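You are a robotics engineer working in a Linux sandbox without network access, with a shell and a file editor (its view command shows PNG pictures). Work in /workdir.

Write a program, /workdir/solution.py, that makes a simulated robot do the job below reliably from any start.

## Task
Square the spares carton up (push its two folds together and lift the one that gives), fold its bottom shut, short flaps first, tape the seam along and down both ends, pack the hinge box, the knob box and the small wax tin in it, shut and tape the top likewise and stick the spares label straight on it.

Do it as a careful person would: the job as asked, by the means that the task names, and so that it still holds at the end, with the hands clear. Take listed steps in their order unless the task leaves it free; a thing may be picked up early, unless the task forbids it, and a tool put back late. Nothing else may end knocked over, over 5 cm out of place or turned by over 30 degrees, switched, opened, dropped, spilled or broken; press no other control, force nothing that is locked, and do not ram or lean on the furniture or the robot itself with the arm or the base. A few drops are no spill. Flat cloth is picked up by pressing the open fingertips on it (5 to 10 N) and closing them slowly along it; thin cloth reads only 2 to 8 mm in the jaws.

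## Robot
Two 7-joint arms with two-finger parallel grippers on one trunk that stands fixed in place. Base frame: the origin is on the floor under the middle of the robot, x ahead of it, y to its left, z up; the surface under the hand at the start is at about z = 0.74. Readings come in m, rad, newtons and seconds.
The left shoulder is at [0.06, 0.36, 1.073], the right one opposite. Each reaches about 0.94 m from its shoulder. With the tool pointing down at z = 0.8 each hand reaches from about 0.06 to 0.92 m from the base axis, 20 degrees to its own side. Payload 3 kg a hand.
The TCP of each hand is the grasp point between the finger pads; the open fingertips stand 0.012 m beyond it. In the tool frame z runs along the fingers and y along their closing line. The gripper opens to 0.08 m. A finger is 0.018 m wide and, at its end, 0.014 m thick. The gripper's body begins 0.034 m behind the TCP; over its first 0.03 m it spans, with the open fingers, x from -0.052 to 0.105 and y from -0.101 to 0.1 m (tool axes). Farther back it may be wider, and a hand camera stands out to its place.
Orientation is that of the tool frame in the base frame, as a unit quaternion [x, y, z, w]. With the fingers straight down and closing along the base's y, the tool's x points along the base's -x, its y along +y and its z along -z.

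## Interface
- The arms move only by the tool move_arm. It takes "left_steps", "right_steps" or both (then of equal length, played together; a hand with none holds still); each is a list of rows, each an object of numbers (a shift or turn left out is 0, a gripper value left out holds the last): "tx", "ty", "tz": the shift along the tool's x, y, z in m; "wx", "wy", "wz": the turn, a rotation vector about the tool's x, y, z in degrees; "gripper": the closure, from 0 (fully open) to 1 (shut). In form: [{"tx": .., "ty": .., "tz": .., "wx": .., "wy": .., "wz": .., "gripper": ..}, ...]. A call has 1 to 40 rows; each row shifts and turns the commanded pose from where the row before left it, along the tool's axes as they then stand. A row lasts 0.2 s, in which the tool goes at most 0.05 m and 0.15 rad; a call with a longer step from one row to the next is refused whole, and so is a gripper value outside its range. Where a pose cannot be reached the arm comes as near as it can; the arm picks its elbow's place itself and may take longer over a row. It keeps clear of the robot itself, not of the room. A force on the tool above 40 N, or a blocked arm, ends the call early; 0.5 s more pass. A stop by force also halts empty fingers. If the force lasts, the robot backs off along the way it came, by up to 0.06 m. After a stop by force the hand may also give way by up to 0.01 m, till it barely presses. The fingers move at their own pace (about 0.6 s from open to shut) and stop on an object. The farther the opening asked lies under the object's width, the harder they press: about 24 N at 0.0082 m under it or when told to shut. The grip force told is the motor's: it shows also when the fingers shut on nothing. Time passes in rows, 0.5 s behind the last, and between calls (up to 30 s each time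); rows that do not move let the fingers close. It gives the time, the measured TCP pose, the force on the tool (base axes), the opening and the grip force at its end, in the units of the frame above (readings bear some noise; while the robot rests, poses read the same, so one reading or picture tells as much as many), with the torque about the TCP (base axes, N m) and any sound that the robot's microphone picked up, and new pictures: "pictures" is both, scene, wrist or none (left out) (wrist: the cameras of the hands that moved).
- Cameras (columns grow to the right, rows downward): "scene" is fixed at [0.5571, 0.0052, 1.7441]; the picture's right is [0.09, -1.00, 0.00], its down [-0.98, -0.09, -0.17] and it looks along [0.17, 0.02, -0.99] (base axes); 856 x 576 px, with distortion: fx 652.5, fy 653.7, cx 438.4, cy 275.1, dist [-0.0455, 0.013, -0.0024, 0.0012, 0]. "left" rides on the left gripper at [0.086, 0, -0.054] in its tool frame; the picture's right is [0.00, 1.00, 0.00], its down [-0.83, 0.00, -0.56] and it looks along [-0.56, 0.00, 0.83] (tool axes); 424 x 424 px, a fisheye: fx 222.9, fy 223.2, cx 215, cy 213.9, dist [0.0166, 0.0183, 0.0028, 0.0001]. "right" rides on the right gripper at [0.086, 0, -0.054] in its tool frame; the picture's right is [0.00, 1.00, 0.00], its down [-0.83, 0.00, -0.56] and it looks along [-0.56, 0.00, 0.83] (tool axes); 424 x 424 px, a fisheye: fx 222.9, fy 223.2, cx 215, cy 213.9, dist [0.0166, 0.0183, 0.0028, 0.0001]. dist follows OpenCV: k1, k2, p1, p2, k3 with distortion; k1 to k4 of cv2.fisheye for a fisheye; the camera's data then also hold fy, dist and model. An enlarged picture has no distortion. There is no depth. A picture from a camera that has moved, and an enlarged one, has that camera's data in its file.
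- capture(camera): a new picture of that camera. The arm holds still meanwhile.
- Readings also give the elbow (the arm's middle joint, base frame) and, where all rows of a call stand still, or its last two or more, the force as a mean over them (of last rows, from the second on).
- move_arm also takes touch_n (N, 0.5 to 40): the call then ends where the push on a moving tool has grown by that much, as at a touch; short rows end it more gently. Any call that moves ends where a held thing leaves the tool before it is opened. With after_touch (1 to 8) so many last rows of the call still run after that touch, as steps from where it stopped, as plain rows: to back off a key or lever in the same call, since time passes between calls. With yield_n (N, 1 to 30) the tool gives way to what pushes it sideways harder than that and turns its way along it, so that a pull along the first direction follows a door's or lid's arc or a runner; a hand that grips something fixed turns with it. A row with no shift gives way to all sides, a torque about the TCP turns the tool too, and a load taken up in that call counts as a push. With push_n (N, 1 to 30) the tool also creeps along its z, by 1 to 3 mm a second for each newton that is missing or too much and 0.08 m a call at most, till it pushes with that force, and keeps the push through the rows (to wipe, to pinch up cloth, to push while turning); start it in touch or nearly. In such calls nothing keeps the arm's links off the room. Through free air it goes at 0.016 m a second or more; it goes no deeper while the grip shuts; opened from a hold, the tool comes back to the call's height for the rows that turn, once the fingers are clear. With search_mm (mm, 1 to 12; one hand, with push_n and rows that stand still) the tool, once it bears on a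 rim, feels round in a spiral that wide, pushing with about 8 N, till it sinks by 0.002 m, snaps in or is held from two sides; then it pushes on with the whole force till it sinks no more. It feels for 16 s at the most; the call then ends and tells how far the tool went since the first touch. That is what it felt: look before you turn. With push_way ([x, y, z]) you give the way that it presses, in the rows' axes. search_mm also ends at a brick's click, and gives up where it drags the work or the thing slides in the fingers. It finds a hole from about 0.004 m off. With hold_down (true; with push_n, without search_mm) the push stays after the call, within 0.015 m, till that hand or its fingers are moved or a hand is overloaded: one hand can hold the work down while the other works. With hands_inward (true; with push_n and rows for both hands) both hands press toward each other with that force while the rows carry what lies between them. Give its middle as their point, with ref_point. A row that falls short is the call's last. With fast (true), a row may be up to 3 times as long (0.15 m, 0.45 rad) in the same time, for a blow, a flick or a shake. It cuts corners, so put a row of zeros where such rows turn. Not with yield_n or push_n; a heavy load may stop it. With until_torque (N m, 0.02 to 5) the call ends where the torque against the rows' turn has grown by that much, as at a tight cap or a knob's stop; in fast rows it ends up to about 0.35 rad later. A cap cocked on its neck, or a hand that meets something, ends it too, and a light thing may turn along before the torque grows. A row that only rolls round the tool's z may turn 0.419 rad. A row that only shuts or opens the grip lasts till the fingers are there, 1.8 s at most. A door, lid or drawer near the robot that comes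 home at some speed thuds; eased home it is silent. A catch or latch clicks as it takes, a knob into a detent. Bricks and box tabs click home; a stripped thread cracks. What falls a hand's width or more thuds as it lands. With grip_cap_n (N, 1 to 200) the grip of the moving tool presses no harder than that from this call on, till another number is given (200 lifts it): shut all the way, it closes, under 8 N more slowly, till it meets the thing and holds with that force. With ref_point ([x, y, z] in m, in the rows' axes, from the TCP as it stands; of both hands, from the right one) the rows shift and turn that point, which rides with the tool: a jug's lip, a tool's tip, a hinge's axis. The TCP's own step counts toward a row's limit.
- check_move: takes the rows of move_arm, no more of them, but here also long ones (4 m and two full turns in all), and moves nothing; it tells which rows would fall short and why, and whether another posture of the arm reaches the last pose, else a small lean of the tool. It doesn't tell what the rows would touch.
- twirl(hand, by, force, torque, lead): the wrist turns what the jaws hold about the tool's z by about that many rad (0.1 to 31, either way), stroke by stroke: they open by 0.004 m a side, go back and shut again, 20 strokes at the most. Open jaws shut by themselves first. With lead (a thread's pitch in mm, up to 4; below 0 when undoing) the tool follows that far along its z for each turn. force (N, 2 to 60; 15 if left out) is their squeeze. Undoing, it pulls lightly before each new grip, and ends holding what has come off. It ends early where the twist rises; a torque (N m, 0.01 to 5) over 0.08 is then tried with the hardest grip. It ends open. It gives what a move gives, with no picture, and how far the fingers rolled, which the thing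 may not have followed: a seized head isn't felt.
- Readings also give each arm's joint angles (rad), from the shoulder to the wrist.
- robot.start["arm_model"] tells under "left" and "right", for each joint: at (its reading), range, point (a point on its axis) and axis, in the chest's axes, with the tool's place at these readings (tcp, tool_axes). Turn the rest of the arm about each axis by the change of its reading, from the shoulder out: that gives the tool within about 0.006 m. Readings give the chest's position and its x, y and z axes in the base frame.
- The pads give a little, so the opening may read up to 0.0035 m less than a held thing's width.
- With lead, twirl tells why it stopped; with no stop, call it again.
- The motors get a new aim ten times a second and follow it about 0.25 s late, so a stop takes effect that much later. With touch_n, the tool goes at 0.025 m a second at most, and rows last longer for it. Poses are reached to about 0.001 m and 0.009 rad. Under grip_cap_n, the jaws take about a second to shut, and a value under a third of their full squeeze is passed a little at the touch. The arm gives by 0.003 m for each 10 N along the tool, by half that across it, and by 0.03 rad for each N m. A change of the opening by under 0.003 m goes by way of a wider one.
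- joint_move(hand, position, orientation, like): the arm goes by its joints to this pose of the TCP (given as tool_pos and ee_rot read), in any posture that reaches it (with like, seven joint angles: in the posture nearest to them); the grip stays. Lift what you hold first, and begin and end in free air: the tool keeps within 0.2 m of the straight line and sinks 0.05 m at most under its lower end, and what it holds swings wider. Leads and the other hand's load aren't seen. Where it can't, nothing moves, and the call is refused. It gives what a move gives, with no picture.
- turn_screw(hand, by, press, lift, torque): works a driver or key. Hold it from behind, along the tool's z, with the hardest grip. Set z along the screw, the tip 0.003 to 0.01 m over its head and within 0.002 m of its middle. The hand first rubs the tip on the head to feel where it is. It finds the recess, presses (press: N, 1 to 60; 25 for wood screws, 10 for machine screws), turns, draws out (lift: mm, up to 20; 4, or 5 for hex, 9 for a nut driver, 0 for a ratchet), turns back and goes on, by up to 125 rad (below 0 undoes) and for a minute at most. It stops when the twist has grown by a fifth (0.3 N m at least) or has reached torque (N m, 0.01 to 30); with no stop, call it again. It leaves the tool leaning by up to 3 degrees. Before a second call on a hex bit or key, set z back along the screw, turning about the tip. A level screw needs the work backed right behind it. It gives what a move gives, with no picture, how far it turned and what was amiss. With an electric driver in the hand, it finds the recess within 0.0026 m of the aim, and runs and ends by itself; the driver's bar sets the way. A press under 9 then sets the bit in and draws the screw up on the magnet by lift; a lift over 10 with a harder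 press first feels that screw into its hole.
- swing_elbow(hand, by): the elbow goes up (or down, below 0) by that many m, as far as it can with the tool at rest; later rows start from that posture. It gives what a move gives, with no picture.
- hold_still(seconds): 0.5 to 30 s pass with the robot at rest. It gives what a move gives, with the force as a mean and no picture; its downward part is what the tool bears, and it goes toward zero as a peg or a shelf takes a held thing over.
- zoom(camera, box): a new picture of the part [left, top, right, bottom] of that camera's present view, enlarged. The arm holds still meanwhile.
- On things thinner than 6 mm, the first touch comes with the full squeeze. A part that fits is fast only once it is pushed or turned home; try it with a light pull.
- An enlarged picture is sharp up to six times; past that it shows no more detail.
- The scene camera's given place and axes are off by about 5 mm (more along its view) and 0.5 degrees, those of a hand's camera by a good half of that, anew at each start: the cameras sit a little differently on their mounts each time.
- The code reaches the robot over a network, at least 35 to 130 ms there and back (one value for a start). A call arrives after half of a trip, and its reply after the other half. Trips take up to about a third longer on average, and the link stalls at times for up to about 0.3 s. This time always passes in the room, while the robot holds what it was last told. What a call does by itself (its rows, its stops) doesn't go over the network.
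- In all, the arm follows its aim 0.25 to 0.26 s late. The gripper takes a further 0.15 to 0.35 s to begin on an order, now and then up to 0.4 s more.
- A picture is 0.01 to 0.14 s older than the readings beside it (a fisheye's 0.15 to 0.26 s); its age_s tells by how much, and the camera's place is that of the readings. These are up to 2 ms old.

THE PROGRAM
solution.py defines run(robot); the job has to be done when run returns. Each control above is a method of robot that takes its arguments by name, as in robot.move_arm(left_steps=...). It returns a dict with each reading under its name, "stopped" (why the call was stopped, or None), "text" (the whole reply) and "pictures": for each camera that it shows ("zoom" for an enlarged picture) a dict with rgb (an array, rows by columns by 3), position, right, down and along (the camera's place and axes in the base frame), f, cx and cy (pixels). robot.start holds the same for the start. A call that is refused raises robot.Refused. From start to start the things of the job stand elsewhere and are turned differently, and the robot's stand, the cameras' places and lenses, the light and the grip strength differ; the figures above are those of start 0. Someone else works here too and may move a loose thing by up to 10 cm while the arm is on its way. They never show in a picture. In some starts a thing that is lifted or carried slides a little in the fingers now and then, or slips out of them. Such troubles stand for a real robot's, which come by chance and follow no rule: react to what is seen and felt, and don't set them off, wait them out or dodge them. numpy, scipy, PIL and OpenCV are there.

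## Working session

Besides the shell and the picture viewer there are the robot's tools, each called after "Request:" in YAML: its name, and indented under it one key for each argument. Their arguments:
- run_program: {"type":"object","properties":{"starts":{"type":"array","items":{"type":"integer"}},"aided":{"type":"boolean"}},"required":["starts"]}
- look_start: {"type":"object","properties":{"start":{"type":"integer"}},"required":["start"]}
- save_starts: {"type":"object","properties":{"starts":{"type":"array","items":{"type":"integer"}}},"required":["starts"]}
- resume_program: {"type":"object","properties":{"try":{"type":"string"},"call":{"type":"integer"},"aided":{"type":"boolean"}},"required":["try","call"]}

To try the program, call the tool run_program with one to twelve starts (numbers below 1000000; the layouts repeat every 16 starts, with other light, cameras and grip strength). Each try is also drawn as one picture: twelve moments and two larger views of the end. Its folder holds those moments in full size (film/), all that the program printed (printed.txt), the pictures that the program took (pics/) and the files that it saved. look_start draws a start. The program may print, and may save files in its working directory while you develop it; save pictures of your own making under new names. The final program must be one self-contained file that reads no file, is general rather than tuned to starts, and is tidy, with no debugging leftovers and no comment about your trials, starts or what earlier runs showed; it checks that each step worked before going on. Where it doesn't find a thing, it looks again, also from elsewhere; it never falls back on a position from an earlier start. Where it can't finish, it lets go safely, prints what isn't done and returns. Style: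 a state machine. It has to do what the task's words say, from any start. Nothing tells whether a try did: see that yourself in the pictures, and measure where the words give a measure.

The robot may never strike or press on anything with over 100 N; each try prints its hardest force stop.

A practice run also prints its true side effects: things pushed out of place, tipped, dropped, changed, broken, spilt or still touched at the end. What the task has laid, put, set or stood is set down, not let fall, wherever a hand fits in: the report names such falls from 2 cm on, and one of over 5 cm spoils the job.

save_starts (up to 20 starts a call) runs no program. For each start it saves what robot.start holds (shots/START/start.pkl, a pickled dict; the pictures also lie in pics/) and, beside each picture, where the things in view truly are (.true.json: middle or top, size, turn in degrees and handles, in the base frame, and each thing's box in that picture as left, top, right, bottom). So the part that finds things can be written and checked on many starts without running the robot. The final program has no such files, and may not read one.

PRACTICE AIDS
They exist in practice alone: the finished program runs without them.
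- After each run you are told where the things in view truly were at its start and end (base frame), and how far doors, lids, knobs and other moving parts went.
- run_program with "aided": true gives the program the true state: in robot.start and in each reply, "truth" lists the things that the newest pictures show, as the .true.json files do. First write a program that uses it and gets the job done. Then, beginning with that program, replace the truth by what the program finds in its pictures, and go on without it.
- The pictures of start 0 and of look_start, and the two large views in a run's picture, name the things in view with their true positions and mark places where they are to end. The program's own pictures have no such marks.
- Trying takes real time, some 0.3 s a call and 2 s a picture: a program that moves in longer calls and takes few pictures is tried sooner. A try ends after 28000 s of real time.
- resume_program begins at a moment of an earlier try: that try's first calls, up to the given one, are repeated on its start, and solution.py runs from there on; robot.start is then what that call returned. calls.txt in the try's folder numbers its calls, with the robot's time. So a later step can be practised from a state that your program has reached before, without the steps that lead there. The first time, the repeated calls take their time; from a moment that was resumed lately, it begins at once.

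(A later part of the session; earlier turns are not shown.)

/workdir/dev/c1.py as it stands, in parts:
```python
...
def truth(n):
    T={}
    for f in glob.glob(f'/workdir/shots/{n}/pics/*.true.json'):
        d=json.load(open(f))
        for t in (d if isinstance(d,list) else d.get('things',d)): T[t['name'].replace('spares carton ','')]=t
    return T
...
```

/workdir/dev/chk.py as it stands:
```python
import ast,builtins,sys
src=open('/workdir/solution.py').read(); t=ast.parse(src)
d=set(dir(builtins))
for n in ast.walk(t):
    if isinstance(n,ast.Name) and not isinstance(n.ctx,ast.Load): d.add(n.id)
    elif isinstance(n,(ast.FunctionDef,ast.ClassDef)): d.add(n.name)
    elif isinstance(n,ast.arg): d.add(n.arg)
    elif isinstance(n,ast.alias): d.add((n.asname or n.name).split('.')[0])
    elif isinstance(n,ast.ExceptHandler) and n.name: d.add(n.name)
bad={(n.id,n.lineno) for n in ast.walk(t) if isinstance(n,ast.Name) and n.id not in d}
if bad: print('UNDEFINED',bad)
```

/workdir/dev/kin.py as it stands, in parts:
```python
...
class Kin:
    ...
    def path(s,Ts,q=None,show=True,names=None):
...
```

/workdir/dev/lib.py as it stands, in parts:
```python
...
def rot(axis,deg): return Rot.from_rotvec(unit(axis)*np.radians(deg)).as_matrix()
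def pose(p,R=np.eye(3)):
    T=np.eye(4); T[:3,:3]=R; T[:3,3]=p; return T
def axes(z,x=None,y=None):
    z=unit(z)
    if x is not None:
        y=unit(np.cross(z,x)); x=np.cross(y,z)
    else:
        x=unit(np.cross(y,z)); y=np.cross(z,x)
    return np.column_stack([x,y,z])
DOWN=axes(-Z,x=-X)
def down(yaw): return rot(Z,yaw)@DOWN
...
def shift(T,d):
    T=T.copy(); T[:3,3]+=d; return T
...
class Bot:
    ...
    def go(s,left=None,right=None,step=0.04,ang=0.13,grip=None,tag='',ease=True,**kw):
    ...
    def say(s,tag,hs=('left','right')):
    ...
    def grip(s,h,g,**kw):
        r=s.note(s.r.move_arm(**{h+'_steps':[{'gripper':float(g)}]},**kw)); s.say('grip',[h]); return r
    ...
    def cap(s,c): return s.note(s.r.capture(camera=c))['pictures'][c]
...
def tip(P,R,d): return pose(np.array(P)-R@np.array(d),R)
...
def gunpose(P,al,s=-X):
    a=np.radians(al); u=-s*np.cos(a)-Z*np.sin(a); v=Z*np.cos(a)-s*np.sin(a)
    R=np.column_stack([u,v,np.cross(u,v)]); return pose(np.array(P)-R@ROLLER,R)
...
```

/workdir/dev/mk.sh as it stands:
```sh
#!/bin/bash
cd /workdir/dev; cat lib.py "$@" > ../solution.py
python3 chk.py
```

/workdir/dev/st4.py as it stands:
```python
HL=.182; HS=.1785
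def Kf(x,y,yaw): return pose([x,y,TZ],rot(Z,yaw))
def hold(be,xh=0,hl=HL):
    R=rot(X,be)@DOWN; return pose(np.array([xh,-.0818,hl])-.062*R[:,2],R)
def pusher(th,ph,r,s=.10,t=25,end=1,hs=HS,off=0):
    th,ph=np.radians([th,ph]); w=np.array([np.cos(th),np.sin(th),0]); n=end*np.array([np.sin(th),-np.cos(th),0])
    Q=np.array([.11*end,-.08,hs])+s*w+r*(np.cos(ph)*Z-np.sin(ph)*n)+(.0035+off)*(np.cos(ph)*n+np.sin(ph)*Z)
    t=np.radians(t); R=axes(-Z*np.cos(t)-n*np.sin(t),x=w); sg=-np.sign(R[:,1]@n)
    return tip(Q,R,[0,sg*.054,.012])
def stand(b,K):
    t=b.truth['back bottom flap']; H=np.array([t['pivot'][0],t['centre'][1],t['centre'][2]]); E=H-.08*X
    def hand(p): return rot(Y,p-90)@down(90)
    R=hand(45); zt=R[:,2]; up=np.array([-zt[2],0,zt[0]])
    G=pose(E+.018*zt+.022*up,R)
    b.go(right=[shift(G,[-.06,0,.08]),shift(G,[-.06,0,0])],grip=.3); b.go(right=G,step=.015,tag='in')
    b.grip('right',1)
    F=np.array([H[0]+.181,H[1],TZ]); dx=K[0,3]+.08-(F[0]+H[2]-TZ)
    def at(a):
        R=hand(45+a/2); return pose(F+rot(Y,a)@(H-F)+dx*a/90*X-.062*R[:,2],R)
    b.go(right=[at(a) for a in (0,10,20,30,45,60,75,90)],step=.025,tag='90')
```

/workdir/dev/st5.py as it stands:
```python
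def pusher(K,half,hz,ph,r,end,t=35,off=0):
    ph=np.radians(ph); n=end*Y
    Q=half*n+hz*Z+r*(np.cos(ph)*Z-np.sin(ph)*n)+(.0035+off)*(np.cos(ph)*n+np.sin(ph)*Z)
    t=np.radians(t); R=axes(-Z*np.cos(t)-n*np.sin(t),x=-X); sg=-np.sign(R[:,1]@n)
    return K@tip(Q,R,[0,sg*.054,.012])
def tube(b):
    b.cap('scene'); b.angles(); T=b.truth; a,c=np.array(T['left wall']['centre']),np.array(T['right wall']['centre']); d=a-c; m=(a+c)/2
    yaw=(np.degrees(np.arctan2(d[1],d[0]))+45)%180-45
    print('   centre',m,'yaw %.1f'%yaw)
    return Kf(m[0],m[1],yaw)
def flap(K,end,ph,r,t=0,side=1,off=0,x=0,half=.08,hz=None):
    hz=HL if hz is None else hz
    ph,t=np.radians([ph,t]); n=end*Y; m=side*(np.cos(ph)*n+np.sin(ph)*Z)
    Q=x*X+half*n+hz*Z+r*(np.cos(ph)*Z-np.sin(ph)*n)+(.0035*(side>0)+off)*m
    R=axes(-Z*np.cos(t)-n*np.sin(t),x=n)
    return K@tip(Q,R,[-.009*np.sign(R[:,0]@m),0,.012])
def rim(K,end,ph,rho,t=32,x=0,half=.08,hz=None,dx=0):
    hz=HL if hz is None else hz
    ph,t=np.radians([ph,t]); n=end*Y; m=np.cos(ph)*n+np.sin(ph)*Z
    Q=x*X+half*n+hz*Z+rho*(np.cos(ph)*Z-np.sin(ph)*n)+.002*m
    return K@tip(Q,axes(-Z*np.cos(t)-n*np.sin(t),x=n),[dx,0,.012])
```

```bash
cd /workdir; cat > dev/pp.sh <<'EOF'
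#!/bin/bash
# print log of a run (default last), compact
r=$(ls -d /workdir/runs/${1:-}* | tail -1); echo $r
cat $r/printed.txt | sed -e 's/ [blrf]tf=-\?[0-3]\b//g' -e 's/\[ /[/g' -e 's/  */ /g' | awk '/^ (centre|[a-z]+=)/{printf "%s",$0;next}{printf "\n%s",$0}END{print ""}' | tail -${2:-200}
EOF
chmod +x dev/pp.sh; dev/pp.sh | head -24
```

```text
/workdir/runs/020_start3
 bbf=-9 bw=93 fbf=-1 lbf=67 lw=87 rbf=68 rw=87 centre [0.64 -0.032 0.871] yaw -0.5
[97] in l:[0.64 0.035 1.001] e[-0. 1. -0.] 0.4d F[-0.6 0. 0.5] w40.0 r:[0.64 -0.093 0.979] e[0. -0. -1.] 0.2d F[0.1 -0.2 -0.4] w40.1
[99] 60 l:[0.642 0.1 0.965] e[1. -1. 2.] 0.4d F[-0.4 -4.5 4.3] w40.0 r:[0.64 -0.107 0.98 ] e[0. 1. -0.] 0.3d F[-0.8 3.2 0.5] w40.1 bbf=-63 btf=4 bw=94 fbf=-9 lbf=67 lw=86 rbf=68 rw=86 centre [0.641 -0.029 0.872] yaw -0.5
[101] off l:[0.643 0.085 1. ] e[2. 1. -0.] 0.4d F[0.6 0.2 -0.4] w40.0 r:[0.639 -0.096 0.978] e[-0. 0. -2.] 0.2d F[-0.5 -0.3 0.1] w40.1
[102] r:[0.64 -0.099 1.025] e[1. 1. -2.] 0.3d F[-0.6 0. 1. ] w40.1
[104] l:[0.641 -0.001 0.995] e[1. 1. -2.] 0.6d F[-0.1 0.1 -0.7] w79.9 r:[0.64 -0.119 1.026] e[1. 1. -1.] 0.4d F[-0.4 0.9 0.3] w40.1 bbf=-30 bw=94 fbf=-3 lbf=67 lw=86 rbf=68 rw=86 centre [0.6415 -0.0285 0.871 ] yaw -0.3
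[106] hold l:[0.644 -0.008 0.931] e[3. 0. 0.] 0.6d F[-0.2 0.5 3.6] w80.1 bbf=-33 bw=92 fbf=-2 lbf=91 lw=88 rbf=91 rw=88 centre [0.641 -0.0315 0.871 ] yaw -0.8
[108] r:[0.64 -0.12 1.015] e[0. 2. 6.] 0.3d F[-2.4 0.4 16.1] w40.0
[108] -1.5 l:[0.644 -0.008 0.931] e[3. 0. 0.] 0.5d F[2.2 -0.6 3.8] w80.0 r:[0.64 -0.12 1.015] e[0. 2. 6.] 0.3d F[-2.4 0.4 16.1] w40.0 bbf=-33 bw=92 fbf=-1 lbf=91 lw=88 rbf=91 rw=88 centre [0.641 -0.0315 0.871 ] yaw -0.8
[109] r:[0.64 -0.104 1.014] e[0. -0. 7.] 0.3d F[-2.6 -1.6 13.8] w40.0
[109] 12 l:[0.644 -0.008 0.931] e[3. 0. 0.] 0.5d F[0.9 0.6 2.8] w80.0 r:[0.64 -0.104 1.014] e[0. -0. 7.] 0.3d F[-2.6 -1.6 13.8] w40.0 bbf=-33 bw=92 fbf=10 lbf=91 lw=88 rbf=91 rw=88 centre [0.641 -0.031 0.871] yaw -0.5
[111] r:[0.64 -0.087 1.009] e[0. 2. 7.] 0.4d F[-2. 0.9 16. ] w40.0
[111] 24 l:[0.644 -0.008 0.931] e[3. 0. 0.] 0.5d F[0.7 -1.4 1.8] w80.1 r:[0.64 -0.087 1.009] e[0. 2. 7.] 0.4d F[-2. 0.9 16. ] w40.0 bbf=-33 bw=92 fbf=22 lbf=91 lw=88 rbf=91 rw=88 centre [0.641 -0.031 0.871] yaw -0.5
[112] r:[0.641 -0.076 1. ] e[1. 1. 3.] 0.4d F[0. 1.1 9.7] w40.1
[112] 34 l:[0.644 -0.008 0.931] e[3. 0. 0.] 0.5d F[0.6 -0.1 2.6] w80.0 r:[0.641 -0.076 1. ] e[1. 1. 3.] 0.4d F[0. 1.1 9.7] w40.1 bbf=-33 bw=92 fbf=34 lbf=91 lw=88 rbf=91 rw=88 centre [0.641 -0.0315 0.871 ] yaw -0.8
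[114] r:[0.641 -0.082 0.985] e[1. -0. 3.] 0.3d F[-0.2 -1.6 7.6] w40.1
[114] 42 l:[0.644 -0.008 0.931] e[2. 1. 0.] 0.5d F[-0.8 1.1 3.2] w80.1 r:[0.641 -0.082 0.985] e[1. -0. 3.] 0.3d F[-0.2 -1.6 7.6] w40.1 bbf=-34 bw=92 fbf=40 lbf=91 lw=88 rbf=91 rw=88 centre [0.641 -0.0315 0.871 ] yaw -0.8
[116] l:[0.643 -0.008 0.981] e[2. 3. -13.] 2.6d F[2.6 1.4 -24.3] w80.1
[116] left up l:[0.643 -0.008 0.981] e[2. 3. -13.] 2.6d F[2.6 1.4 -24.3] w80.1 r:[0.642 -0.082 0.994] e[2. -1. 12.] 1.3d F[-3.1 -2.5 26.1] w40.1 bbf=-30 bw=92 fbf=21 lbf=88 lw=88 rbf=77 rw=88 centre [0.642 -0.0095 0.871 ] yaw -0.8
[118] l:[0.642 0.088 1.043] e[1. -0. -1.] 0.5d F[-0.2 0.4 -0.2] w40.2
[120] (50, 60) r:[0.64 -0.054 0.971] e[-0. 1. -2.] 0.3d F[0.1 -1.2 0.5] w40.1 bbf=-29 bw=92 fbf=18 lbf=88 lw=88 rbf=75 rw=88 centre [0.642 0.03 0.871] yaw -0.5
[121] (75,) r:[0.641 -0.046 0.955] e[0. 2. -2.] 0.3d F[-0.5 -1.1 1.5] w40.1 bbf=-29 bw=92 fbf=18 lbf=88 lw=88 rbf=75 rw=88 centre [0.643 0.043 0.871] yaw -0.5
[123] (90,) r:[0.642 -0.042 0.938] e[1. 2. -2.] 0.3d F[-0.1 -0.4 1.3] w40.0 bbf=-29 bw=92 fbf=18 lbf=88 lw=88 rbf=75 rw=88 centre [0.643 0.052 0.871] yaw -0.5
```

```bash
cd /workdir/dev
cat > e11.py <<'EOF'
def run(robot):
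    b=Bot(robot); K=tube(b); up=[0,0,.06]; b.verbose=False
    L=flap(K,1,0,.066,12,-1,.008); R=flap(K,-1,0,.045,8,-1,.012)
    b.go(left=[shift(L,up),L],right=[shift(R,up),R],grip=.5,tag='in')
    b.go(left=[flap(K,1,p,.066,12,-1) for p in (0,-15,-30,-45,-65)],right=[flap(K,-1,p,.045,8,-1) for p in (2,-5,-6,-6,-5)],step=.012,tag='60')
    b.go(left=flap(K,1,-65,.066,12,-1,.04),right=flap(K,-1,0,.045,8,-1,.008),step=.012,tag='off')
    b.go(right=K@pose([0,-.068,HL+.105],rot(X,10)@down(90))); b.go(right=rim(K,-1,0,.095),left=K@pose([0,.03,HL+.075],down(-90)),grip=dict(left=0)); K=tube(b)
    Hd=lambda z,y=0: K@pose([0,.02+y,HS+.0035+.012+z],down(-90))
    b.go(left=[Hd(.045),Hd(-.002)],step=.012,tag='hold'); K=tube(b)
    ph=b.truth['front bottom flap']['now']; b.verbose=True
    b.go(right=rim(K,-1,ph,.079),step=.006,tag='on')
    b.go(right=[rim(K,-1,p,.078) for p in (12,24,36)],step=.008,tag='36'); tube(b)
    b.go(left=[Hd(.02,.008),Hd(.06,.04),Hd(.1,.12)],step=.015); b.say('left up'); tube(b)
    b.go(right=[flap(K,-1,p,.07,32) for p in (48,60)],step=.008,tag='60'); tube(b)
    b.go(right=[flap(K,-1,p,r,35,1,o) for p,r,o in ((75,.06,0),(90,.052,-.004))],step=.008,tag='90'); K=tube(b)
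    ph=b.truth['back bottom flap']['now']
    L=flap(K,1,ph,.068,35,1,.015)
    b.go(left=[shift(L,[0,.02,.05]),L],grip=.5,tag='P')
    for ps in ((ph,-10,10),(25,40),(55,70),(80,90)):
        b.go(left=[flap(K,1,p,.066 if p<50 else .055,35) for p in ps],step=.01); b.say(str(ps)); tube(b)
    b.go(left=shift(b.cmd['left'],[0,.03,.09]),right=shift(b.cmd['right'],[0,-.03,.09])); K=tube(b)
    Hs=lambda z: K@tip([-.075,0,HL+.0035+z],rot(Y,-30)@DOWN,[.009,0,.012])
    G0=pose([.635,-.466,.769],rot(Z,82)); H=pose([-.036,-.017,0],axes(-Z,x=-X)); T=G0@H
    b.go(left=[Hs(.1),Hs(.05)],right=[shift(T,[0,.1,.25]),shift(T,[0,0,.06])],grip=dict(left=.6,right=.4))
    b.go(left=Hs(-.004),right=T,step=.012,tag='hold'); tube(b); b.grip('right',1); b.cap('left')
    b.go(right=shift(T,[0,0,.05]),step=.008); b.go(right=shift(T,[0,0,.2]))
    b.go(right=K@gunpose([.145,0,HL+.04],92)@H,step=.03,ang=.1); tube(b)
EOF
./mk.sh st4.py st5.py e11.py
```

```text
(no output)
```

Request:
resume_program:
  try: "018_start3"
  call: 59
  aided: true

```text
start 3: the program ran to its end; ended at 145 s after 38 calls; force stops 0; side effects: sp carton front bottom is still touched; sp gun is still touched; sp carton back bottom is still touched; picture: runs/021_start3/film.png
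truly, at the start (base frame, m): hinge box middle [0.779, 0.282, 0.755], turned 172.0 degrees; spares carton inside top [0.655, 0.0, 0.823], turned -90.0 degrees; knob box middle [0.597, 0.29, 0.758], turned -70.0 degrees; small wax tin middle [0.757, 0.182, 0.757], turned 26.0 degrees; spares label middle [0.815, -0.4, 0.815], turned -90.0 degrees; spares carton back bottom flap middle [0.609, -0.16, 0.751], turned to 0.0 degrees (shut 90.0, open 0.0); spares carton left bottom flap middle [0.613, 0.03, 0.748], turned to 0.0 degrees (shut 90.0, open 0.0); red tape gun middle [0.635, -0.466, 0.769], turned 82.0 degrees; spares carton back wall middle [0.7, -0.16, 0.751], turned to 178.0 degrees (shut 90.0, open 0.0); spares carton front bottom flap middle [0.609, 0.0, 0.742], turned to 0.0 degrees (shut 90.0, open 0.0); spares carton left wall middle [0.7, 0.03, 0.748], turned to 2.0 degrees (shut 90.0, open 0.0); spares carton back top flap middle [0.791, -0.16, 0.751], turned to 0.0 degrees (shut 90.0, open 0.0); label feeder middle [0.841, -0.4, 0.777], turned -90.0 degrees
truly, at the end (base frame, m): spares carton middle [0.637, -0.117, 0.871], turned -1.0 degrees; hinge box middle [0.779, 0.282, 0.755], turned 172.0 degrees; spares carton inside top [0.638, -0.035, 0.915], turned -1.0 degrees; knob box middle [0.597, 0.29, 0.758], turned -70.0 degrees; small wax tin middle [0.757, 0.182, 0.757], turned 26.0 degrees; spares label middle [0.815, -0.4, 0.815], turned -90.0 degrees; spares carton left bottom flap middle [0.57, -0.035, 0.918], turned to 89.2 degrees (shut 90.0, open 0.0); red tape gun middle [0.722, -0.319, 1.024], turned 45.0 degrees; spares carton front bottom flap middle [0.638, -0.078, 0.936], turned to 68.7 degrees (shut 90.0, open 0.0);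 spares carton left wall middle [0.53, -0.033, 0.871], turned to 87.7 degrees (shut 90.0, open 0.0); spares carton back bottom flap middle [0.646, 0.011, 0.939], turned to 63.6 degrees (shut 90.0, open 0.0); spares carton right bottom flap middle [0.713, -0.035, 0.918], turned to 89.1 degrees (shut 90.0, open 0.0); spares carton back wall middle [0.646, 0.047, 0.87], turned to 92.3 degrees (shut 90.0, open 0.0); spares carton left top flap middle [0.529, -0.033, 0.783], turned to -1.3 degrees (shut 90.0, open 0.0); spares carton front top flap middle [0.637, -0.117, 0.78], turned to 1.1 degrees (shut 90.0, open 0.0); spares carton right wall middle [0.753, -0.037, 0.871], turned to 87.7 degrees (shut 90.0, open 0.0)
truly, parts that move: spares carton back bottom flap turns from 90 (shut) to 0 (open) degrees: 0 at the start, -63.3 to 76.6 on the way, 63.6 at the end; spares carton left bottom flap turns from 90 (shut) to 0 (open) degrees: 0 at the start, 0 to 90.1 on the way, 89.2 at the end; spares carton back wall turns from 90 (shut) to 0 (open) degrees: 178 at the start, 92.3 to 178 on the way, 92.3 at the end; spares carton front bottom flap turns from 90 (shut) to 0 (open) degrees: 0 at the start, -8.4 to 90.3 on the way, 68.7 at the end; spares carton left wall turns from 90 (shut) to 0 (open) degrees: 2 at the start, 2 to 87.7 on the way, 87.7 at the end; spares carton back top flap turns from 90 (shut) to 0 (open) degrees: 0 at the start, -1 to 3.9 on the way, -1 at the end; spares carton right bottom flap turns from 90 (shut) to 0 (open) degrees: 68.4 at the start, 68.3 to 90 on the way, 89.1 at the end; spares carton right wall turns from 90 (shut) to 0 (open) degrees: 87.1 at the start, 86 to 87.7 on the way, 87.7 at the end
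d F[-0.8 -0.1 -0.2] w40.1
[122] l:[0.644 0.049 0.992] e[-0. 0. -1.] 0.4d F[1.3 2.7 0.5] w39.7
[122] (-29.7, -10, 10) l:[0.644 0.049 0.992] e[-0. 0. -1.] 0.4d F[1.3 2.7 0.5] w39.7 r:[ 0.642 -0.058 0.939] e[1. 0. 2.] 0.4d F[-0.2 -1.4 7. ] w39.8
    bbf=7 btf=0 bw=92 fbf=90 ftf=10 lbf=90 ltf=-1 lw=88 rbf=90 rtf=1 rw=88
   centre [ 0.642  -0.0385  0.872 ] yaw -0.8
[124] l:[0.644 0.019 0.979] e[ 1. 2. -0.] 0.5d F[-2.2 4.3 2.5] w40.0
[124] (25, 40) l:[0.644 0.019 0.979] e[ 1. 2. -0.] 0.5d F[-2.2 4.3 2.5] w40.0 r:[ 0.642 -0.058 0.938] e[ 1. -1. 2.] 0.3d F[-0.2 -3.2 5.5] w39.8
    bbf=36 btf=0 bw=92 fbf=90 ftf=11 lbf=90 ltf=-1 lw=88 rbf=90 rtf=1 rw=88
   centre [ 0.6425 -0.0395  0.872 ] yaw -0.8
[126] l:[ 0.645 -0.006 0.961] e[2. 3. 2.] 0.6d F[-1.2 6.4 4. ] w40.2
[126] (55, 70) l:[ 0.645 -0.006 0.961] e[2. 3. 2.] 0.6d F[-1.2 6.4 4. ] w40.2 r:[ 0.642 -0.059 0.938] e[ 1. -2. 1.] 0.2d F[ 0.8 -4.1 4.1] w39.8
    bbf=59 btf=-1 bw=92 fbf=90 ftf=13 lbf=90 ltf=-1 lw=88 rbf=90 rtf=1 rw=88
   centre [ 0.643  -0.05    0.8705] yaw -0.5
[127] l:[ 0.645 -0.011 0.948] e[2. 2. 8.] 0.4d F[-4.4 4.7 13.6] w40.2
[127] (80, 90) l:[ 0.645 -0.011 0.948] e[2. 2. 8.] 0.4d F[-4.4 4.7 13.6] w40.2 r:[ 0.642 -0.058 0.937] e[ 0. -1. 1.] 0.3d F[ 1.2 -4. 4.2] w40.3
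    bbf=77 btf=-0 bw=92 fbf=90 ftf=13 lbf=90 ltf=-1 lw=88 rbf=90 rtf=1 rw=88
   centre [ 0.643 -0.05   0.87 ] yaw -0.5
[129] l:[0.645 0.018 1.029] e[ 2. 1. -2.] 0.5d F[-0.2 0.3 0.1] w40.2 r:[ 0.641 -0.086 1.024] e[-1. 2. -2.] 0.3d F[-0.2 -0.1 -0.9] w40.3
    bbf=38 btf=-1 bw=92 fbf=53 ftf=1 lbf=89 ltf=-1 lw=88 rbf=88 rtf=1 rw=88
   centre [ 0.642 -0.053  0.871] yaw -0.5
[133] l:[ 0.57 -0.052 0.989] e[ 1. -0. -1.] 0.3d F[0.7 0.1 0.1] w31.9 r:[ 0.65 -0.502 0.827] e[ 3. 2. -2.] 0.6d F[ 0.1 -0.2 -0.1] w48.3
[135] hold l:[ 0.569 -0.055 0.955] e[ 1. -3. 19.] 0.8d F[-3.5 1.2 34. ] w32.0 r:[ 0.648 -0.504 0.769] e[ 1. 0. -0.] 0.5d F[-1.2 -0.7 0.3] w48.3
    bbf=64 btf=-1 bw=92 fbf=69 ftf=1 lbf=89 ltf=-1 lw=88 rbf=89 rtf=1 rw=88
   centre [ 0.6415 -0.0345  0.8705] yaw -1.3
[137] grip r:[ 0.648 -0.503 0.769] e[1. 1. 0.] 0.5d F[-1.5 -0.4 3.6] w21.8
[139] r:[ 0.648 -0.502 0.82 ] e[2. 2. 0.] 0.5d F[ 0.3 -0.2 -3.9] w21.8
[142] r:[ 0.649 -0.501 0.968] e[ 2. 3. -1.] 0.5d F[-0.4 -0.5 -4.4] w21.8
[145] r:[ 0.706 -0.354 1.025] e[-121. -300. -113.] 117.7d F[-0.3 0.4 -4.9] w21.8
  RESYNC right [ 0.    1.12 -0.33  0.43  0.55  2.28 -0.72]
    bbf=64 btf=-1 bw=92 fbf=69 ftf=1 lbf=89 ltf=-1 lw=88 rbf=89 rtf=1 rw=88
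   centre [ 0.6415 -0.035   0.871 ] yaw -1.0
```

```bash
cd /workdir/dev; ./pp.sh | head -12; tail -40 ../runs/021_start3/calls.txt | tr '\n' ';'; cat > k4.py <<'EOF'
from kin import *
kr=Kin('right'); kl=Kin('left')
H=pose([-.036,-.017,0],axes(-Z,x=-X))
for xc,yc,top in ((.64,-.035,.9255),(.62,.1,.9255),(.62,-.1,.9255),(.62,0,.85)):
    G0=pose([.635,-.466,.769],rot(Z,82)); T=G0@H
    W=[shift(T,[0,0,.06]),T,shift(T,[0,0,.2]),pose([.63,-.35,1.03],down(0)),gunpose([xc+.145,yc-.1,top+.06],30)@H]
    W+=[gunpose([xc+x,yc,top+z],a)@H for x,z,a in ((.145,.04,92),(.126,-.05,92),(.126,.012,92),(0,.012,65),(-.126,.012,45),(-.126,-.05,45),(-.126,-.05,80))]
    print(xc,yc,top); kr.path(W)
EOF
python3 k4.py
```

```text
/workdir/runs/021_start3
 bbf=-9 bw=93 fbf=-1 lbf=67 lw=87 rbf=68 rw=87 centre [0.64 -0.032 0.871] yaw -0.5 bbf=-30 bw=94 fbf=-3 lbf=67 lw=86 rbf=68 rw=86 centre [0.643 -0.0275 0.871 ] yaw -0.3 bbf=-33 bw=92 fbf=-2 lbf=90 lw=88 rbf=90 rw=88 centre [0.642 -0.03 0.871] yaw -0.5
[108] on r:[0.642 -0.118 1.014] e[1. 2. 3.] 0.6d F[-2.9 0.2 10.3] w40.0
[110] 36 r:[0.643 -0.071 1. ] e[1. 1. 4.] 0.5d F[-0.4 -0.6 8.5] w39.6 bbf=-33 bw=92 fbf=35 lbf=90 lw=88 rbf=90 rw=88 centre [0.642 -0.0295 0.871 ] yaw -0.8
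[113] l:[0.643 0.11 1.032] e[0. 0. -2.] 0.4d F[-0.4 0.6 0.6] w79.9
[113] left up l:[0.643 0.11 1.032] e[0. 0. -2.] 0.4d F[-0.4 0.6 0.6] w79.9 r:[0.643 -0.071 1. ] e[1. 2. 3.] 0.4d F[0.7 0.2 7.5] w39.8 bbf=-30 bw=92 fbf=36 lbf=88 lw=88 rbf=82 rw=88 centre [0.642 -0.0295 0.871 ] yaw -0.8
[115] 60 r:[0.643 -0.05 0.976] e[1. -0. 1.] 0.4d F[0.7 -1.3 3.6] w39.8 bbf=-30 btf=4 bw=92 fbf=56 lbf=89 lw=88 rbf=86 rw=88 centre [0.643 -0.0205 0.871 ] yaw -0.8
[117] 90 r:[0.642 -0.056 0.938] e[1. 1. 2.] 0.4d F[1.4 1.7 6.8] w39.8 bbf=-30 bw=92 fbf=90 ftf=11 lbf=90 lw=88 rbf=90 rw=88 centre [0.6425 -0.0375 0.871 ] yaw -0.8
[120] P l:[0.645 0.106 0.976] e[1. -0. -0.] 0.5d F[-0.8 -0.1 -0.2] w40.1
[122] l:[0.644 0.049 0.992] e[-0. 0. -1.] 0.4d F[1.3 2.7 0.5] w39.7
[122] (-29.7, -10, 10) l:[0.644 0.049 0.992] e[-0. 0. -1.] 0.4d F[1.3 2.7 0.5] w39.7 r:[0.642 -0.058 0.939] e[1. 0. 2.] 0.4d F[-0.2 -1.4 7. ] w39.8 bbf=7 bw=92 fbf=90 ftf=10 lbf=90 lw=88 rbf=90 rw=88 centre [0.642 -0.0385 0.872 ] yaw -0.8
[124] l:[0.644 0.019 0.979] e[1. 2. -0.] 0.5d F[-2.2 4.3 2.5] w40.0
58 91.2 s move_arm;59 92.5 s move_arm;60 92.5 s capture;61 96.8 s move_arm;62 99.2 s move_arm;63 101.0 s move_arm;64 102.1 s move_arm;65 103.7 s move_arm;66 103.7 s capture;67 105.9 s move_arm;68 106.0 s capture;69 107.5 s move_arm;70 109.9 s move_arm;71 110.0 s capture;72 113.1 s move_arm;73 113.2 s capture;74 115.4 s move_arm;75 115.4 s capture;76 117.4 s move_arm;77 117.5 s capture;78 119.7 s move_arm;79 121.8 s move_arm;80 121.9 s capture;81 123.7 s move_arm;82 123.7 s capture;83 125.5 s move_arm;84 125.6 s capture;85 127.0 s move_arm;86 127.0 s capture;87 128.6 s move_arm;88 128.7 s capture;89 133.3 s move_arm;90 135.3 s move_arm;91 135.3 s capture;92 137.2 s move_arm;93 137.2 s capture;94 139.4 s move_arm;95 141.9 s move_arm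;96 144.8 s move_arm;97 144.8 s capture;0.64 -0.035 0.9255
0 [ 0.65 -0.5   0.83] q [-0.22  0.53 -0.02  2.01  0.02  0.61 -1.68] m1.03 j4 e0.000/0.000 elbow [ 0.28 -0.41  1.3 ]
1 [ 0.65 -0.5   0.77] q [-0.23  0.66 -0.01  1.98  0.01  0.5  -1.68] m1.06 j4 e0.000/0.000 elbow [ 0.31 -0.42  1.27]
2 [ 0.65 -0.5   0.97] q [-0.23  0.28 -0.01  1.97  0.    0.89 -1.67] m1.06 j4 e0.000/0.000 elbow [ 0.22 -0.4   1.35]
3 [ 0.63 -0.35  1.03] q [ 0.04  0.11 -0.03  2.04  0.    0.99  0.02] m0.99 j4 e0.000/0.000 elbow [ 0.18 -0.36  1.38]
4 [ 0.65 -0.14  1.1 ] q [-0.15  0.32  0.2   1.96  1.55  1.5  -0.19] m1.07 j4 e0.000/0.000 elbow [ 0.24 -0.37  1.35]
5 [ 0.82 -0.04  1.14] q [0.02 0.92 0.31 0.97 1.4  1.3  1.3 ] m0.77 j7 e0.000/0.000 elbow [ 0.36 -0.33  1.2 ]
6 [ 0.81 -0.04  1.05] q [-0.03  0.94  0.35  1.15  1.41  1.28  1.11] m0.79 j2 e0.000/0.000 elbow [ 0.36 -0.34  1.2 ]
7 [ 0.81 -0.04  1.11] q [-0.04  0.87  0.38  1.14  1.39  1.27  1.2 ] m0.86 j2 e0.000/0.000 elbow [ 0.35 -0.34  1.22]
8 [ 0.6  -0.04  1.11] q [-0.33  0.24  0.61  2.1   1.65  1.28  0.38] m0.94 j4 e0.000/0.000 elbow [ 0.21 -0.36  1.36]
9 [ 0.41 -0.04  1.09] q [-0.22 -0.26  0.58  2.68  1.93  1.46 -0.09] m0.36 j4 e0.000/0.000 elbow [ 0.05 -0.31  1.4 ]
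10 [ 0.41 -0.04  1.02] q [-0.22 -0.05  0.58  2.66  1.9   1.42 -0.28] m0.37 j4 e0.000/0.000 elbow [ 0.12 -0.33  1.39]
11 [ 0.52 -0.04  1.06] q [-0.28  0.14  0.57  2.36  1.76  1.33  0.46] m0.68 j4 e0.000/0.000 elbow [ 0.18 -0.35  1.38]
0.62 0.1 0.9255
0 [ 0.65 -0.5   0.83] q [-0.22  0.53 -0.02  2.01  0.02  0.61 -1.68] m1.03 j4 e0.000/0.000 elbow [ 0.28 -0.41  1.3 ]
1 [ 0.65 -0.5   0.77] q [-0.23  0.66 -0.01  1.98  0.01  0.5  -1.68] m1.06 j4 e0.000/0.000 elbow [ 0.31 -0.42  1.27]
2 [ 0.65 -0.5   0.97] q [-0.23  0.28 -0.01  1.97  0.    0.89 -1.67] m1.06 j4 e0.000/0.000 elbow [ 0.22 -0.4   1.35]
3 [ 0.63 -0.35  1.03] q [ 0.04  0.11 -0.03  2.04  0.    0.99  0.02] m0.99 j4 e0.000/0.000 elbow [ 0.18 -0.36  1.38]
4 [0.63 0.   1.1 ] q [-0.01  0.34  0.35  1.95  1.69  1.26 -0.21] m1.09 j4 e0.000/0.000 elbow [ 0.24 -0.33  1.34]
5 [0.8  0.1  1.14] q [0.22 1.05 0.36 0.77 1.36 1.11 1.37] m0.67 j4 e0.000/0.000 elbow [ 0.36 -0.26  1.16]
6 [0.79 0.1  1.05] q [0.16 1.04 0.41 1.   1.41 1.08 1.15] m0.69 j2 e0.000/0.000 elbow [ 0.36 -0.28  1.17]
7 [0.79 0.1  1.11] q [0.16 0.96 0.42 0.99 1.39 1.07 1.24] m0.77 j2 e0.000/0.000 elbow [ 0.35 -0.28  1.19]
8 [0.58 0.1  1.11] q [-0.2   0.4   0.81  1.96  1.75  0.97  0.33] m1.08 j4 e0.000/0.000 elbow [ 0.24 -0.34  1.34]
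9 [0.39 0.1  1.09] q [-0.22 -0.1   0.93  2.48  2.19  1.18 -0.17] m0.55 j4 e0.000/0.000 elbow [ 0.09 -0.3   1.39]
10 [0.39 0.1  1.02] q [-0.28  0.17  1.01  2.47  2.15  1.1  -0.39] m0.57 j4 e0.000/0.000 elbow [ 0.17 -0.32  1.38]
11 [0.5  0.1  1.06] q [-0.44  0.44  1.11  2.19  1.86  0.9   0.34] m0.85 j4 e0.000/0.000 elbow [ 0.24 -0.37  1.34]
0.62 -0.1 0.9255
0 [ 0.65 -0.5   0.83] q [-0.22  0.53 -0.02  2.01  0.02  0.61 -1.68] m1.03 j4 e0.000/0.000 elbow [ 0.28 -0.41  1.3 ]
1 [ 0.65 -0.5   0.77] q [-0.23  0.66 -0.01  1.98  0.01  0.5  -1.68] m1.06 j4 e0.000/0.000 elbow [ 0.31 -0.42  1.27]
2 [ 0.65 -0.5   0.97] q [-0.23  0.28 -0.01  1.97  0.    0.89 -1.67] m1.06 j4 e0.000/0.000 elbow [ 0.22 -0.4   1.35]
3 [ 0.63 -0.35  1.03] q [ 0.04  0.11 -0.03  2.04  0.    0.99  0.02] m0.99 j4 e0.000/0.000 elbow [ 0.18 -0.36  1.38]
4 [ 0.63 -0.2   1.1 ] q [-0.19  0.27  0.11  2.03  1.49  1.62 -0.21] m1.01 j4 e0.000/0.000 elbow [ 0.22 -0.38  1.36]
5 [ 0.8  -0.1   1.14] q [-0.08  0.78  0.27  1.2   1.44  1.4   1.22] m0.86 j7 e0.000/0.000 elbow [ 0.34 -0.36  1.24]
6 [ 0.79 -0.1   1.05] q [-0.13  0.82  0.32  1.33  1.42  1.37  1.05] m0.90 j2 e0.000/0.000 elbow [ 0.35 -0.37  1.23]
7 [ 0.79 -0.1   1.11] q [-0.16  0.75  0.36  1.33  1.41  1.36  1.14] m0.94 j7 e0.000/0.000 elbow [ 0.33 -0.37  1.25]
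8 [ 0.58 -0.1   1.11] q [-0.38  0.13  0.51  2.21  1.61  1.43  0.37] m0.83 j4 e0.000/0.000 elbow [ 0.18 -0.36  1.38]
9 [ 0.39 -0.1   1.09] q [-0.26 -0.37  0.43  2.79  1.78  1.59 -0.08] m0.24 j4 e0.000/0.000 elbow [ 0.03 -0.32  1.39]
10 [ 0.39 -0.1   1.02] q [-0.24 -0.16  0.42  2.78  1.75  1.54 -0.28] m0.26 j4 e0.000/0.000 elbow [ 0.09 -0.33  1.4 ]
11 [ 0.5  -0.1   1.06] q [-0.26  0.03  0.4   2.47  1.68  1.48  0.46] m0.57 j4 e0.000/0.000 elbow [ 0.15 -0.35  1.39]
0.62 0 0.85
0 [ 0.65 -0.5   0.83] q [-0.22  0.53 -0.02  2.01  0.02  0.61 -1.68] m1.03 j4 e0.000/0.000 elbow [ 0.28 -0.41  1.3 ]
1 [ 0.65 -0.5   0.77] q [-0.23  0.66 -0.01  1.98  0.01  0.5  -1.68] m1.06 j4 e0.000/0.000 elbow [ 0.31 -0.42  1.27]
2 [ 0.65 -0.5   0.97] q [-0.23  0.28 -0.01  1.97  0.    0.89 -1.67] m1.06 j4 e0.000/0.000 elbow [ 0.22 -0.4   1.35]
3 [ 0.63 -0.35  1.03] q [ 0.04  0.11 -0.03  2.04  0.    0.99  0.02] m0.99 j4 e0.000/0.000 elbow [ 0.18 -0.36  1.38]
4 [ 0.63 -0.1   1.03] q [-0.14  0.42  0.27  2.02  1.58  1.42 -0.34] m1.01 j4 e0.000/0.000 elbow [ 0.26 -0.37  1.33]
5 [0.8  0.   1.07] q [0.02 0.95 0.37 1.1  1.41 1.23 1.15] m0.78 j2 e0.000/0.000 elbow [ 0.36 -0.32  1.19]
6 [0.79 0.   0.98] q [-0.    1.02  0.39  1.19  1.42  1.21  0.99] m0.70 j2 e0.000/0.000 elbow [ 0.37 -0.33  1.17]
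7 [0.79 0.   1.04] q [-0.03  0.92  0.42  1.23  1.41  1.2   1.06] m0.80 j2 e0.000/0.000 elbow [ 0.36 -0.33  1.2 ]
8 [0.58 0.   1.04] q [-0.34  0.41  0.72  2.12  1.67  1.16  0.2 ] m0.91 j4 e0.000/0.000 elbow [ 0.25 -0.37  1.34]
9 [0.39 0.   1.01] q [-0.41 -0.02  0.88  2.67  2.01  1.37 -0.34] m0.37 j4 e0.000/0.000 elbow [ 0.13 -0.32  1.39]
10 [0.39 0.   0.95] q [-0.48  0.32  0.94  2.61  1.91  1.21 -0.56] m0.43 j4 e0.000/0.000 elbow [ 0.22 -0.37  1.36]
11 [0.5  0.   0.98] q [-0.59  0.5   1.    2.34  1.7   1.05  0.23] m0.70 j4 e0.000/0.000 elbow [ 0.26 -0.41  1.33]
```

```bash
cd /workdir/dev; cat > e12.py <<'EOF'
def run(robot):
    b=Bot(robot); K=tube(b); up=[0,0,.06]
    ph=b.truth['back bottom flap']['now']
    L=flap(K,1,ph,.07,38,1,.015)
    b.go(left=[shift(L,[0,.02,.05]),L],right=[b.cmd['right'],flap(K,-1,38,.072,34)],grip=.5,tag='P')
    for ps in ((ph,-10,10),(25,40)):
        b.go(left=[flap(K,1,p,.07,38) for p in ps],step=.01); b.say(str(ps)); tube(b)
    for ps in (((55,.066,0),(70,.06,-.001)),((80,.055,-.002),(90,.052,-.003))):
        b.go(left=[flap(K,1,p,r,40,1,o) for p,r,o in ps],right=[flap(K,-1,p,r,40,1,o) for p,r,o in ps],step=.01); tube(b)
    W=[[flap(K,e,70,.06,40),flap(K,e,45,.065,40,1,.01),flap(K,e,20,.1,30,1,.02)] for e in (1,-1)]
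    b.go(left=W[0],right=W[1],step=.02); K=tube(b); b.verbose=False
    Hs=lambda z: K@tip([-.075,0,HL+.0035+z],rot(Y,-30)@DOWN,[.009,0,.012])
    G0=pose([.635,-.466,.769],rot(Z,82)); H=pose([-.036,-.017,0],axes(-Z,x=-X)); T=G0@H
    b.go(left=[Hs(.1),Hs(.05)],right=[shift(T,[0,.1,.25]),shift(T,[0,0,.06])],grip=dict(left=.3,right=.4)); b.verbose=True
    b.go(left=Hs(-.004),right=T,step=.012,tag='hold'); tube(b); b.grip('right',1); b.cap('left'); b.verbose=False
    b.go(right=shift(T,[0,0,.05]),step=.008); b.go(right=[shift(T,[0,0,.2]),pose([.65,-.4,1.03],down(0)),K@gunpose([.145,-.2,HL+.06],45)@H,K@gunpose([.145,0,HL+.04],92)@H],step=.03,ang=.1); b.say('gun'); tube(b)
    print(b.truth['red tape gun'],K@gunpose([.145,0,HL+.04],92))
EOF
./mk.sh st4.py st5.py e12.py
```

```text
(no output)
```

Request:
resume_program:
  try: "021_start3"
  call: 72
  aided: true

```text
start 3: the program ran to its end; ended at 145 s after 21 calls; force stops 2, the hardest at 54 N; side effects: sp gun is still touched; sp carton back bottom is still touched; sp carton front bottom is still touched; picture: runs/022_start3/film.png
truly, at the start (base frame, m): hinge box middle [0.779, 0.282, 0.755], turned 172.0 degrees; spares carton inside top [0.655, 0.0, 0.823], turned -90.0 degrees; knob box middle [0.597, 0.29, 0.758], turned -70.0 degrees; small wax tin middle [0.757, 0.182, 0.757], turned 26.0 degrees; spares label middle [0.815, -0.4, 0.815], turned -90.0 degrees; spares carton back bottom flap middle [0.609, -0.16, 0.751], turned to 0.0 degrees (shut 90.0, open 0.0); spares carton left bottom flap middle [0.613, 0.03, 0.748], turned to 0.0 degrees (shut 90.0, open 0.0); red tape gun middle [0.635, -0.466, 0.769], turned 82.0 degrees; spares carton back wall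 middle [0.7, -0.16, 0.751], turned to 178.0 degrees (shut 90.0, open 0.0); spares carton front bottom flap middle [0.609, 0.0, 0.742], turned to 0.0 degrees (shut 90.0, open 0.0); spares carton left wall middle [0.7, 0.03, 0.748], turned to 2.0 degrees (shut 90.0, open 0.0); spares carton back top flap middle [0.791, -0.16, 0.751], turned to 0.0 degrees (shut 90.0, open 0.0); label feeder middle [0.841, -0.4, 0.777], turned -90.0 degrees
truly, at the end (base frame, m): spares carton middle [0.639, -0.146, 0.871], turned 0.0 degrees; hinge box middle [0.779, 0.282, 0.755], turned 172.0 degrees; spares carton inside top [0.639, -0.064, 0.916], turned 0.0 degrees; knob box middle [0.597, 0.29, 0.758], turned -70.0 degrees; small wax tin middle [0.757, 0.182, 0.757], turned 26.0 degrees; spares label middle [0.815, -0.4, 0.815], turned -90.0 degrees; spares carton left bottom flap middle [0.569, -0.065, 0.934], turned to 66.7 degrees (shut 90.0, open 0.0); red tape gun middle [0.842, -0.042, 1.104], turned 153.0 degrees; spares carton front bottom flap middle [0.639, -0.146, 0.963], turned to -0.5 degrees (shut 90.0, open 0.0); spares carton left wall middle [0.531, -0.064, 0.871], turned to 87.2 degrees (shut 90.0, open 0.0); spares carton back bottom flap middle [0.647, 0.021, 0.963], turned to -5.3 degrees (shut 90.0, open 0.0); spares carton right bottom flap middle [0.717, -0.063, 0.933], turned to 68.2 degrees (shut 90.0, open 0.0); spares carton back wall middle [0.647, 0.018, 0.871], turned to 92.8 degrees (shut 90.0, open 0.0); spares carton left top flap middle [0.53, -0.063, 0.784], turned to -1.4 degrees (shut 90.0, open 0.0); spares carton right wall middle [0.755, -0.065, 0.871], turned to 87.2 degrees (shut 90.0, open 0.0); spares carton front top flap middle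 [0.639, -0.145, 0.78], turned to 1.4 degrees (shut 90.0, open 0.0)
truly, parts that move: spares carton back bottom flap turns from 90 (shut) to 0 (open) degrees: 0 at the start, -63.3 to 6.4 on the way, -5.3 at the end; spares carton left bottom flap turns from 90 (shut) to 0 (open) degrees: 0 at the start, 0 to 87.5 on the way, 66.7 at the end; spares carton back wall turns from 90 (shut) to 0 (open) degrees: 178 at the start, 89.8 to 178 on the way, 92.8 at the end; spares carton front bottom flap turns from 90 (shut) to 0 (open) degrees: 0 at the start, -8.4 to 7.1 on the way, -0.5 at the end; spares carton left wall turns from 90 (shut) to 0 (open) degrees: 2 at the start, 2 to 90.2 on the way, 87.2 at the end; spares carton back top flap turns from 90 (shut) to 0 (open) degrees: 0 at the start, -5.1 to 2.6 on the way, -0.4 at the end; spares carton right bottom flap turns from 90 (shut) to 0 (open) degrees: 68.4 at the start, 68.2 to 86.9 on the way, 68.2 at the end; spares carton right wall turns from 90 (shut) to 0 (open) degrees: 87.1 at the start, 86 to 90.2 on the way, 87.2 at the end
643 0.012 0.984] e[ 1. -1. 2.] 0.2d F[-0.2 1. -0.2] w40.1 r:[ 0.641 -0.092 0.984] e[ 0. 0. -1.] 0.3d F[1.1 0.2 0.5] w40.1
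    bbf=-26 btf=-1 bw=93 fbf=-0 ftf=2 lbf=67 ltf=-1 lw=87 rbf=68 rtf=1 rw=87
   centre [ 0.641 -0.076  0.887] yaw -0.5
[122] l:[ 0.646 -0.001 0.968] e[ 4. 13. 8.] 0.3d F[-4.5 26.4 13. ] w40.1 r:[ 0.646 -0.078 0.973] e[ 5. -13. 13.] 3.8d F[ -0.8 -23.6 25.8] w39.9
    bbf=6 btf=-1 bw=90 fbf=7 ftf=13 lbf=67 ltf=-1 lw=90 rbf=68 rtf=2 rw=90
   centre [ 0.6425 -0.0815  0.879 ] yaw -1.3
[123] l:[0.648 0.002 0.966] e[ 6. 12. 28.] 0.6d F[-1.2 4.5 -2.6] w39.9 r:[ 0.649 -0.081 0.97 ] e[ 8. -13. 32.] 5.4d F[ 3.6 -4.5 6. ] w40.3 STOP row 3 (left hand): the force on the tool passed its limit at 47
  RESYNC left [ 0.04  0.49  0.46  1.84  0.71  0.68 -1.69]
  RESYNC right [ 0.55  0.36 -0.22  1.94  0.93  0.82 -1.85]
    bbf=6 btf=-1 bw=90 fbf=7 ftf=2 lbf=67 ltf=-1 lw=90 rbf=72 rtf=1 rw=90
   centre [ 0.644  -0.0845  0.88  ] yaw -1.3
[125] l:[0.641 0.042 1.029] e[-1. -1. -1.] 0.5d F[-0.5 0.6 0.1] w40.0 r:[ 0.639 -0.118 1.026] e[-2. 3. -4.] 1.4d F[-0.3 0.9 -0.1] w40.3
    bbf=-6 btf=-0 bw=92 fbf=1 ftf=0 lbf=67 ltf=-1 lw=88 rbf=68 rtf=1 rw=88
   centre [ 0.642 -0.061  0.871] yaw 0.0
[130] l:[ 0.57 -0.063 0.99 ] e[ 1. -2. -0.] 0.5d F[ 0.2 0.4 -1.1] w56.0 r:[ 0.647 -0.497 0.816] e[ 0. 7. -13.] 1.4d F[ 0.2 0.5 -0.3] w48.3
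  RESYNC right [ 0.18  0.61 -0.42  1.98  0.43  0.65 -1.96]
[132] hold l:[ 0.569 -0.066 0.979] e[ 0. -5. 43.] 1.0d F[ 0.5 -0.6 2.3] w56.0 r:[ 0.646 -0.502 0.786] e[-1. 2. 17.] 0.7d F[ 0.6 0.3 -1.2] w48.3 STOP row 6 (left hand): the force on the tool passed its limit at 54
  RESYNC left [ 0.85  0.32 -0.14  2.01 -0.62  0.51  1.24]
  RESYNC right [ 0.15  0.67 -0.38  1.97  0.45  0.59 -1.98]
    bbf=-5 btf=-0 bw=93 fbf=-0 ftf=0 lbf=67 ltf=-1 lw=87 rbf=68 rtf=1 rw=87
   centre [ 0.643  -0.064   0.8715] yaw 0.0
[133] grip r:[ 0.646 -0.502 0.787] e[0. 0. 1.] 0.0d F[0.1 0. 0.2] w22.0
[145] gun l:[ 0.57 -0.065 0.98 ] e[0. 1. 0.] 0.5d F[ 0.8 -0.6 4.2] w56.0 r:[ 0.826 -0.06 1.138] e[0. 1. 0.] 0.4d F[ 0. 0.5 -4.4] w22.0
    bbf=-5 btf=-0 bw=93 fbf=-0 ftf=1 lbf=67 ltf=-1 lw=87 rbf=68 rtf=1 rw=87
   centre [ 0.643  -0.0645  0.871 ] yaw -0.3
{'name': 'red tape gun', 'centre': [0.842, -0.042, 1.104], 'size': [0.307, 0.125, 0.058], 'yaw': 153.0, 'tilt': 91, 'foot_top_z': [0.947, 1.26], 'handles': [[0.829, -0.044, 1.198]]} [[-0.0349  0.9994  0.      0.8419]
 [ 0.      0.     -1.     -0.061 ]
 [-0.9994 -0.0349  0.      1.1012]
 [ 0.      0.      0.      1.    ]]
```

```bash
cd /workdir/dev; ./pp.sh | head -6; sed -n 50,76p ../runs/022_start3/calls.txt | tr '\n' ';'
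```

```text
/workdir/runs/022_start3
 bbf=-30 bw=93 fbf=-2 lbf=67 lw=87 rbf=69 rw=87 centre [0.6415 -0.039 0.871 ] yaw -0.5
[116] P l:[0.645 0.106 0.98 ] e[2. -1. 3.] 0.2d F[-0.2 -0.6 0.1] w40.1 r:[0.641 -0.091 0.984] e[0. 0. -2.] 0.2d F[0.3 -0.1 -0.4] w40.1
[118] l:[0.644 0.047 0.997] e[2. -0. 2.] 0.2d F[0.6 -0.3 0.5] w40.1
[118] (-29.7, -10, 10) l:[0.644 0.047 0.997] e[2. -0. 2.] 0.2d F[0.6 -0.3 0.5] w40.1 r:[0.641 -0.091 0.984] e[0. 0. -2.] 0.3d F[1. 0.7 -0.1] w40.1 bbf=-27 bw=93 fbf=-2 lbf=67 lw=87 rbf=69 rw=87 centre [0.642 -0.0595 0.882 ] yaw -0.8
[120] l:[0.643 0.012 0.984] e[1. -1. 2.] 0.2d F[-0.2 1. -0.2] w40.1
50 73.2 s capture;51 76.8 s hold_still;52 79.0 s move_arm;53 79.0 s capture;54 83.1 s move_arm;55 84.9 s move_arm;56 86.2 s move_arm;57 89.8 s move_arm;58 91.2 s move_arm;59 92.5 s move_arm;60 92.5 s capture;61 96.8 s move_arm;62 99.2 s move_arm;63 100.9 s move_arm;64 102.1 s move_arm;65 103.7 s move_arm;66 103.7 s capture;67 105.9 s move_arm;68 105.9 s capture;69 107.5 s move_arm;70 109.9 s move_arm;71 109.9 s capture;72 113.1 s move_arm;73 113.2 s capture;74 115.6 s move_arm;75 118.0 s move_arm;76 118.0 s capture;
```

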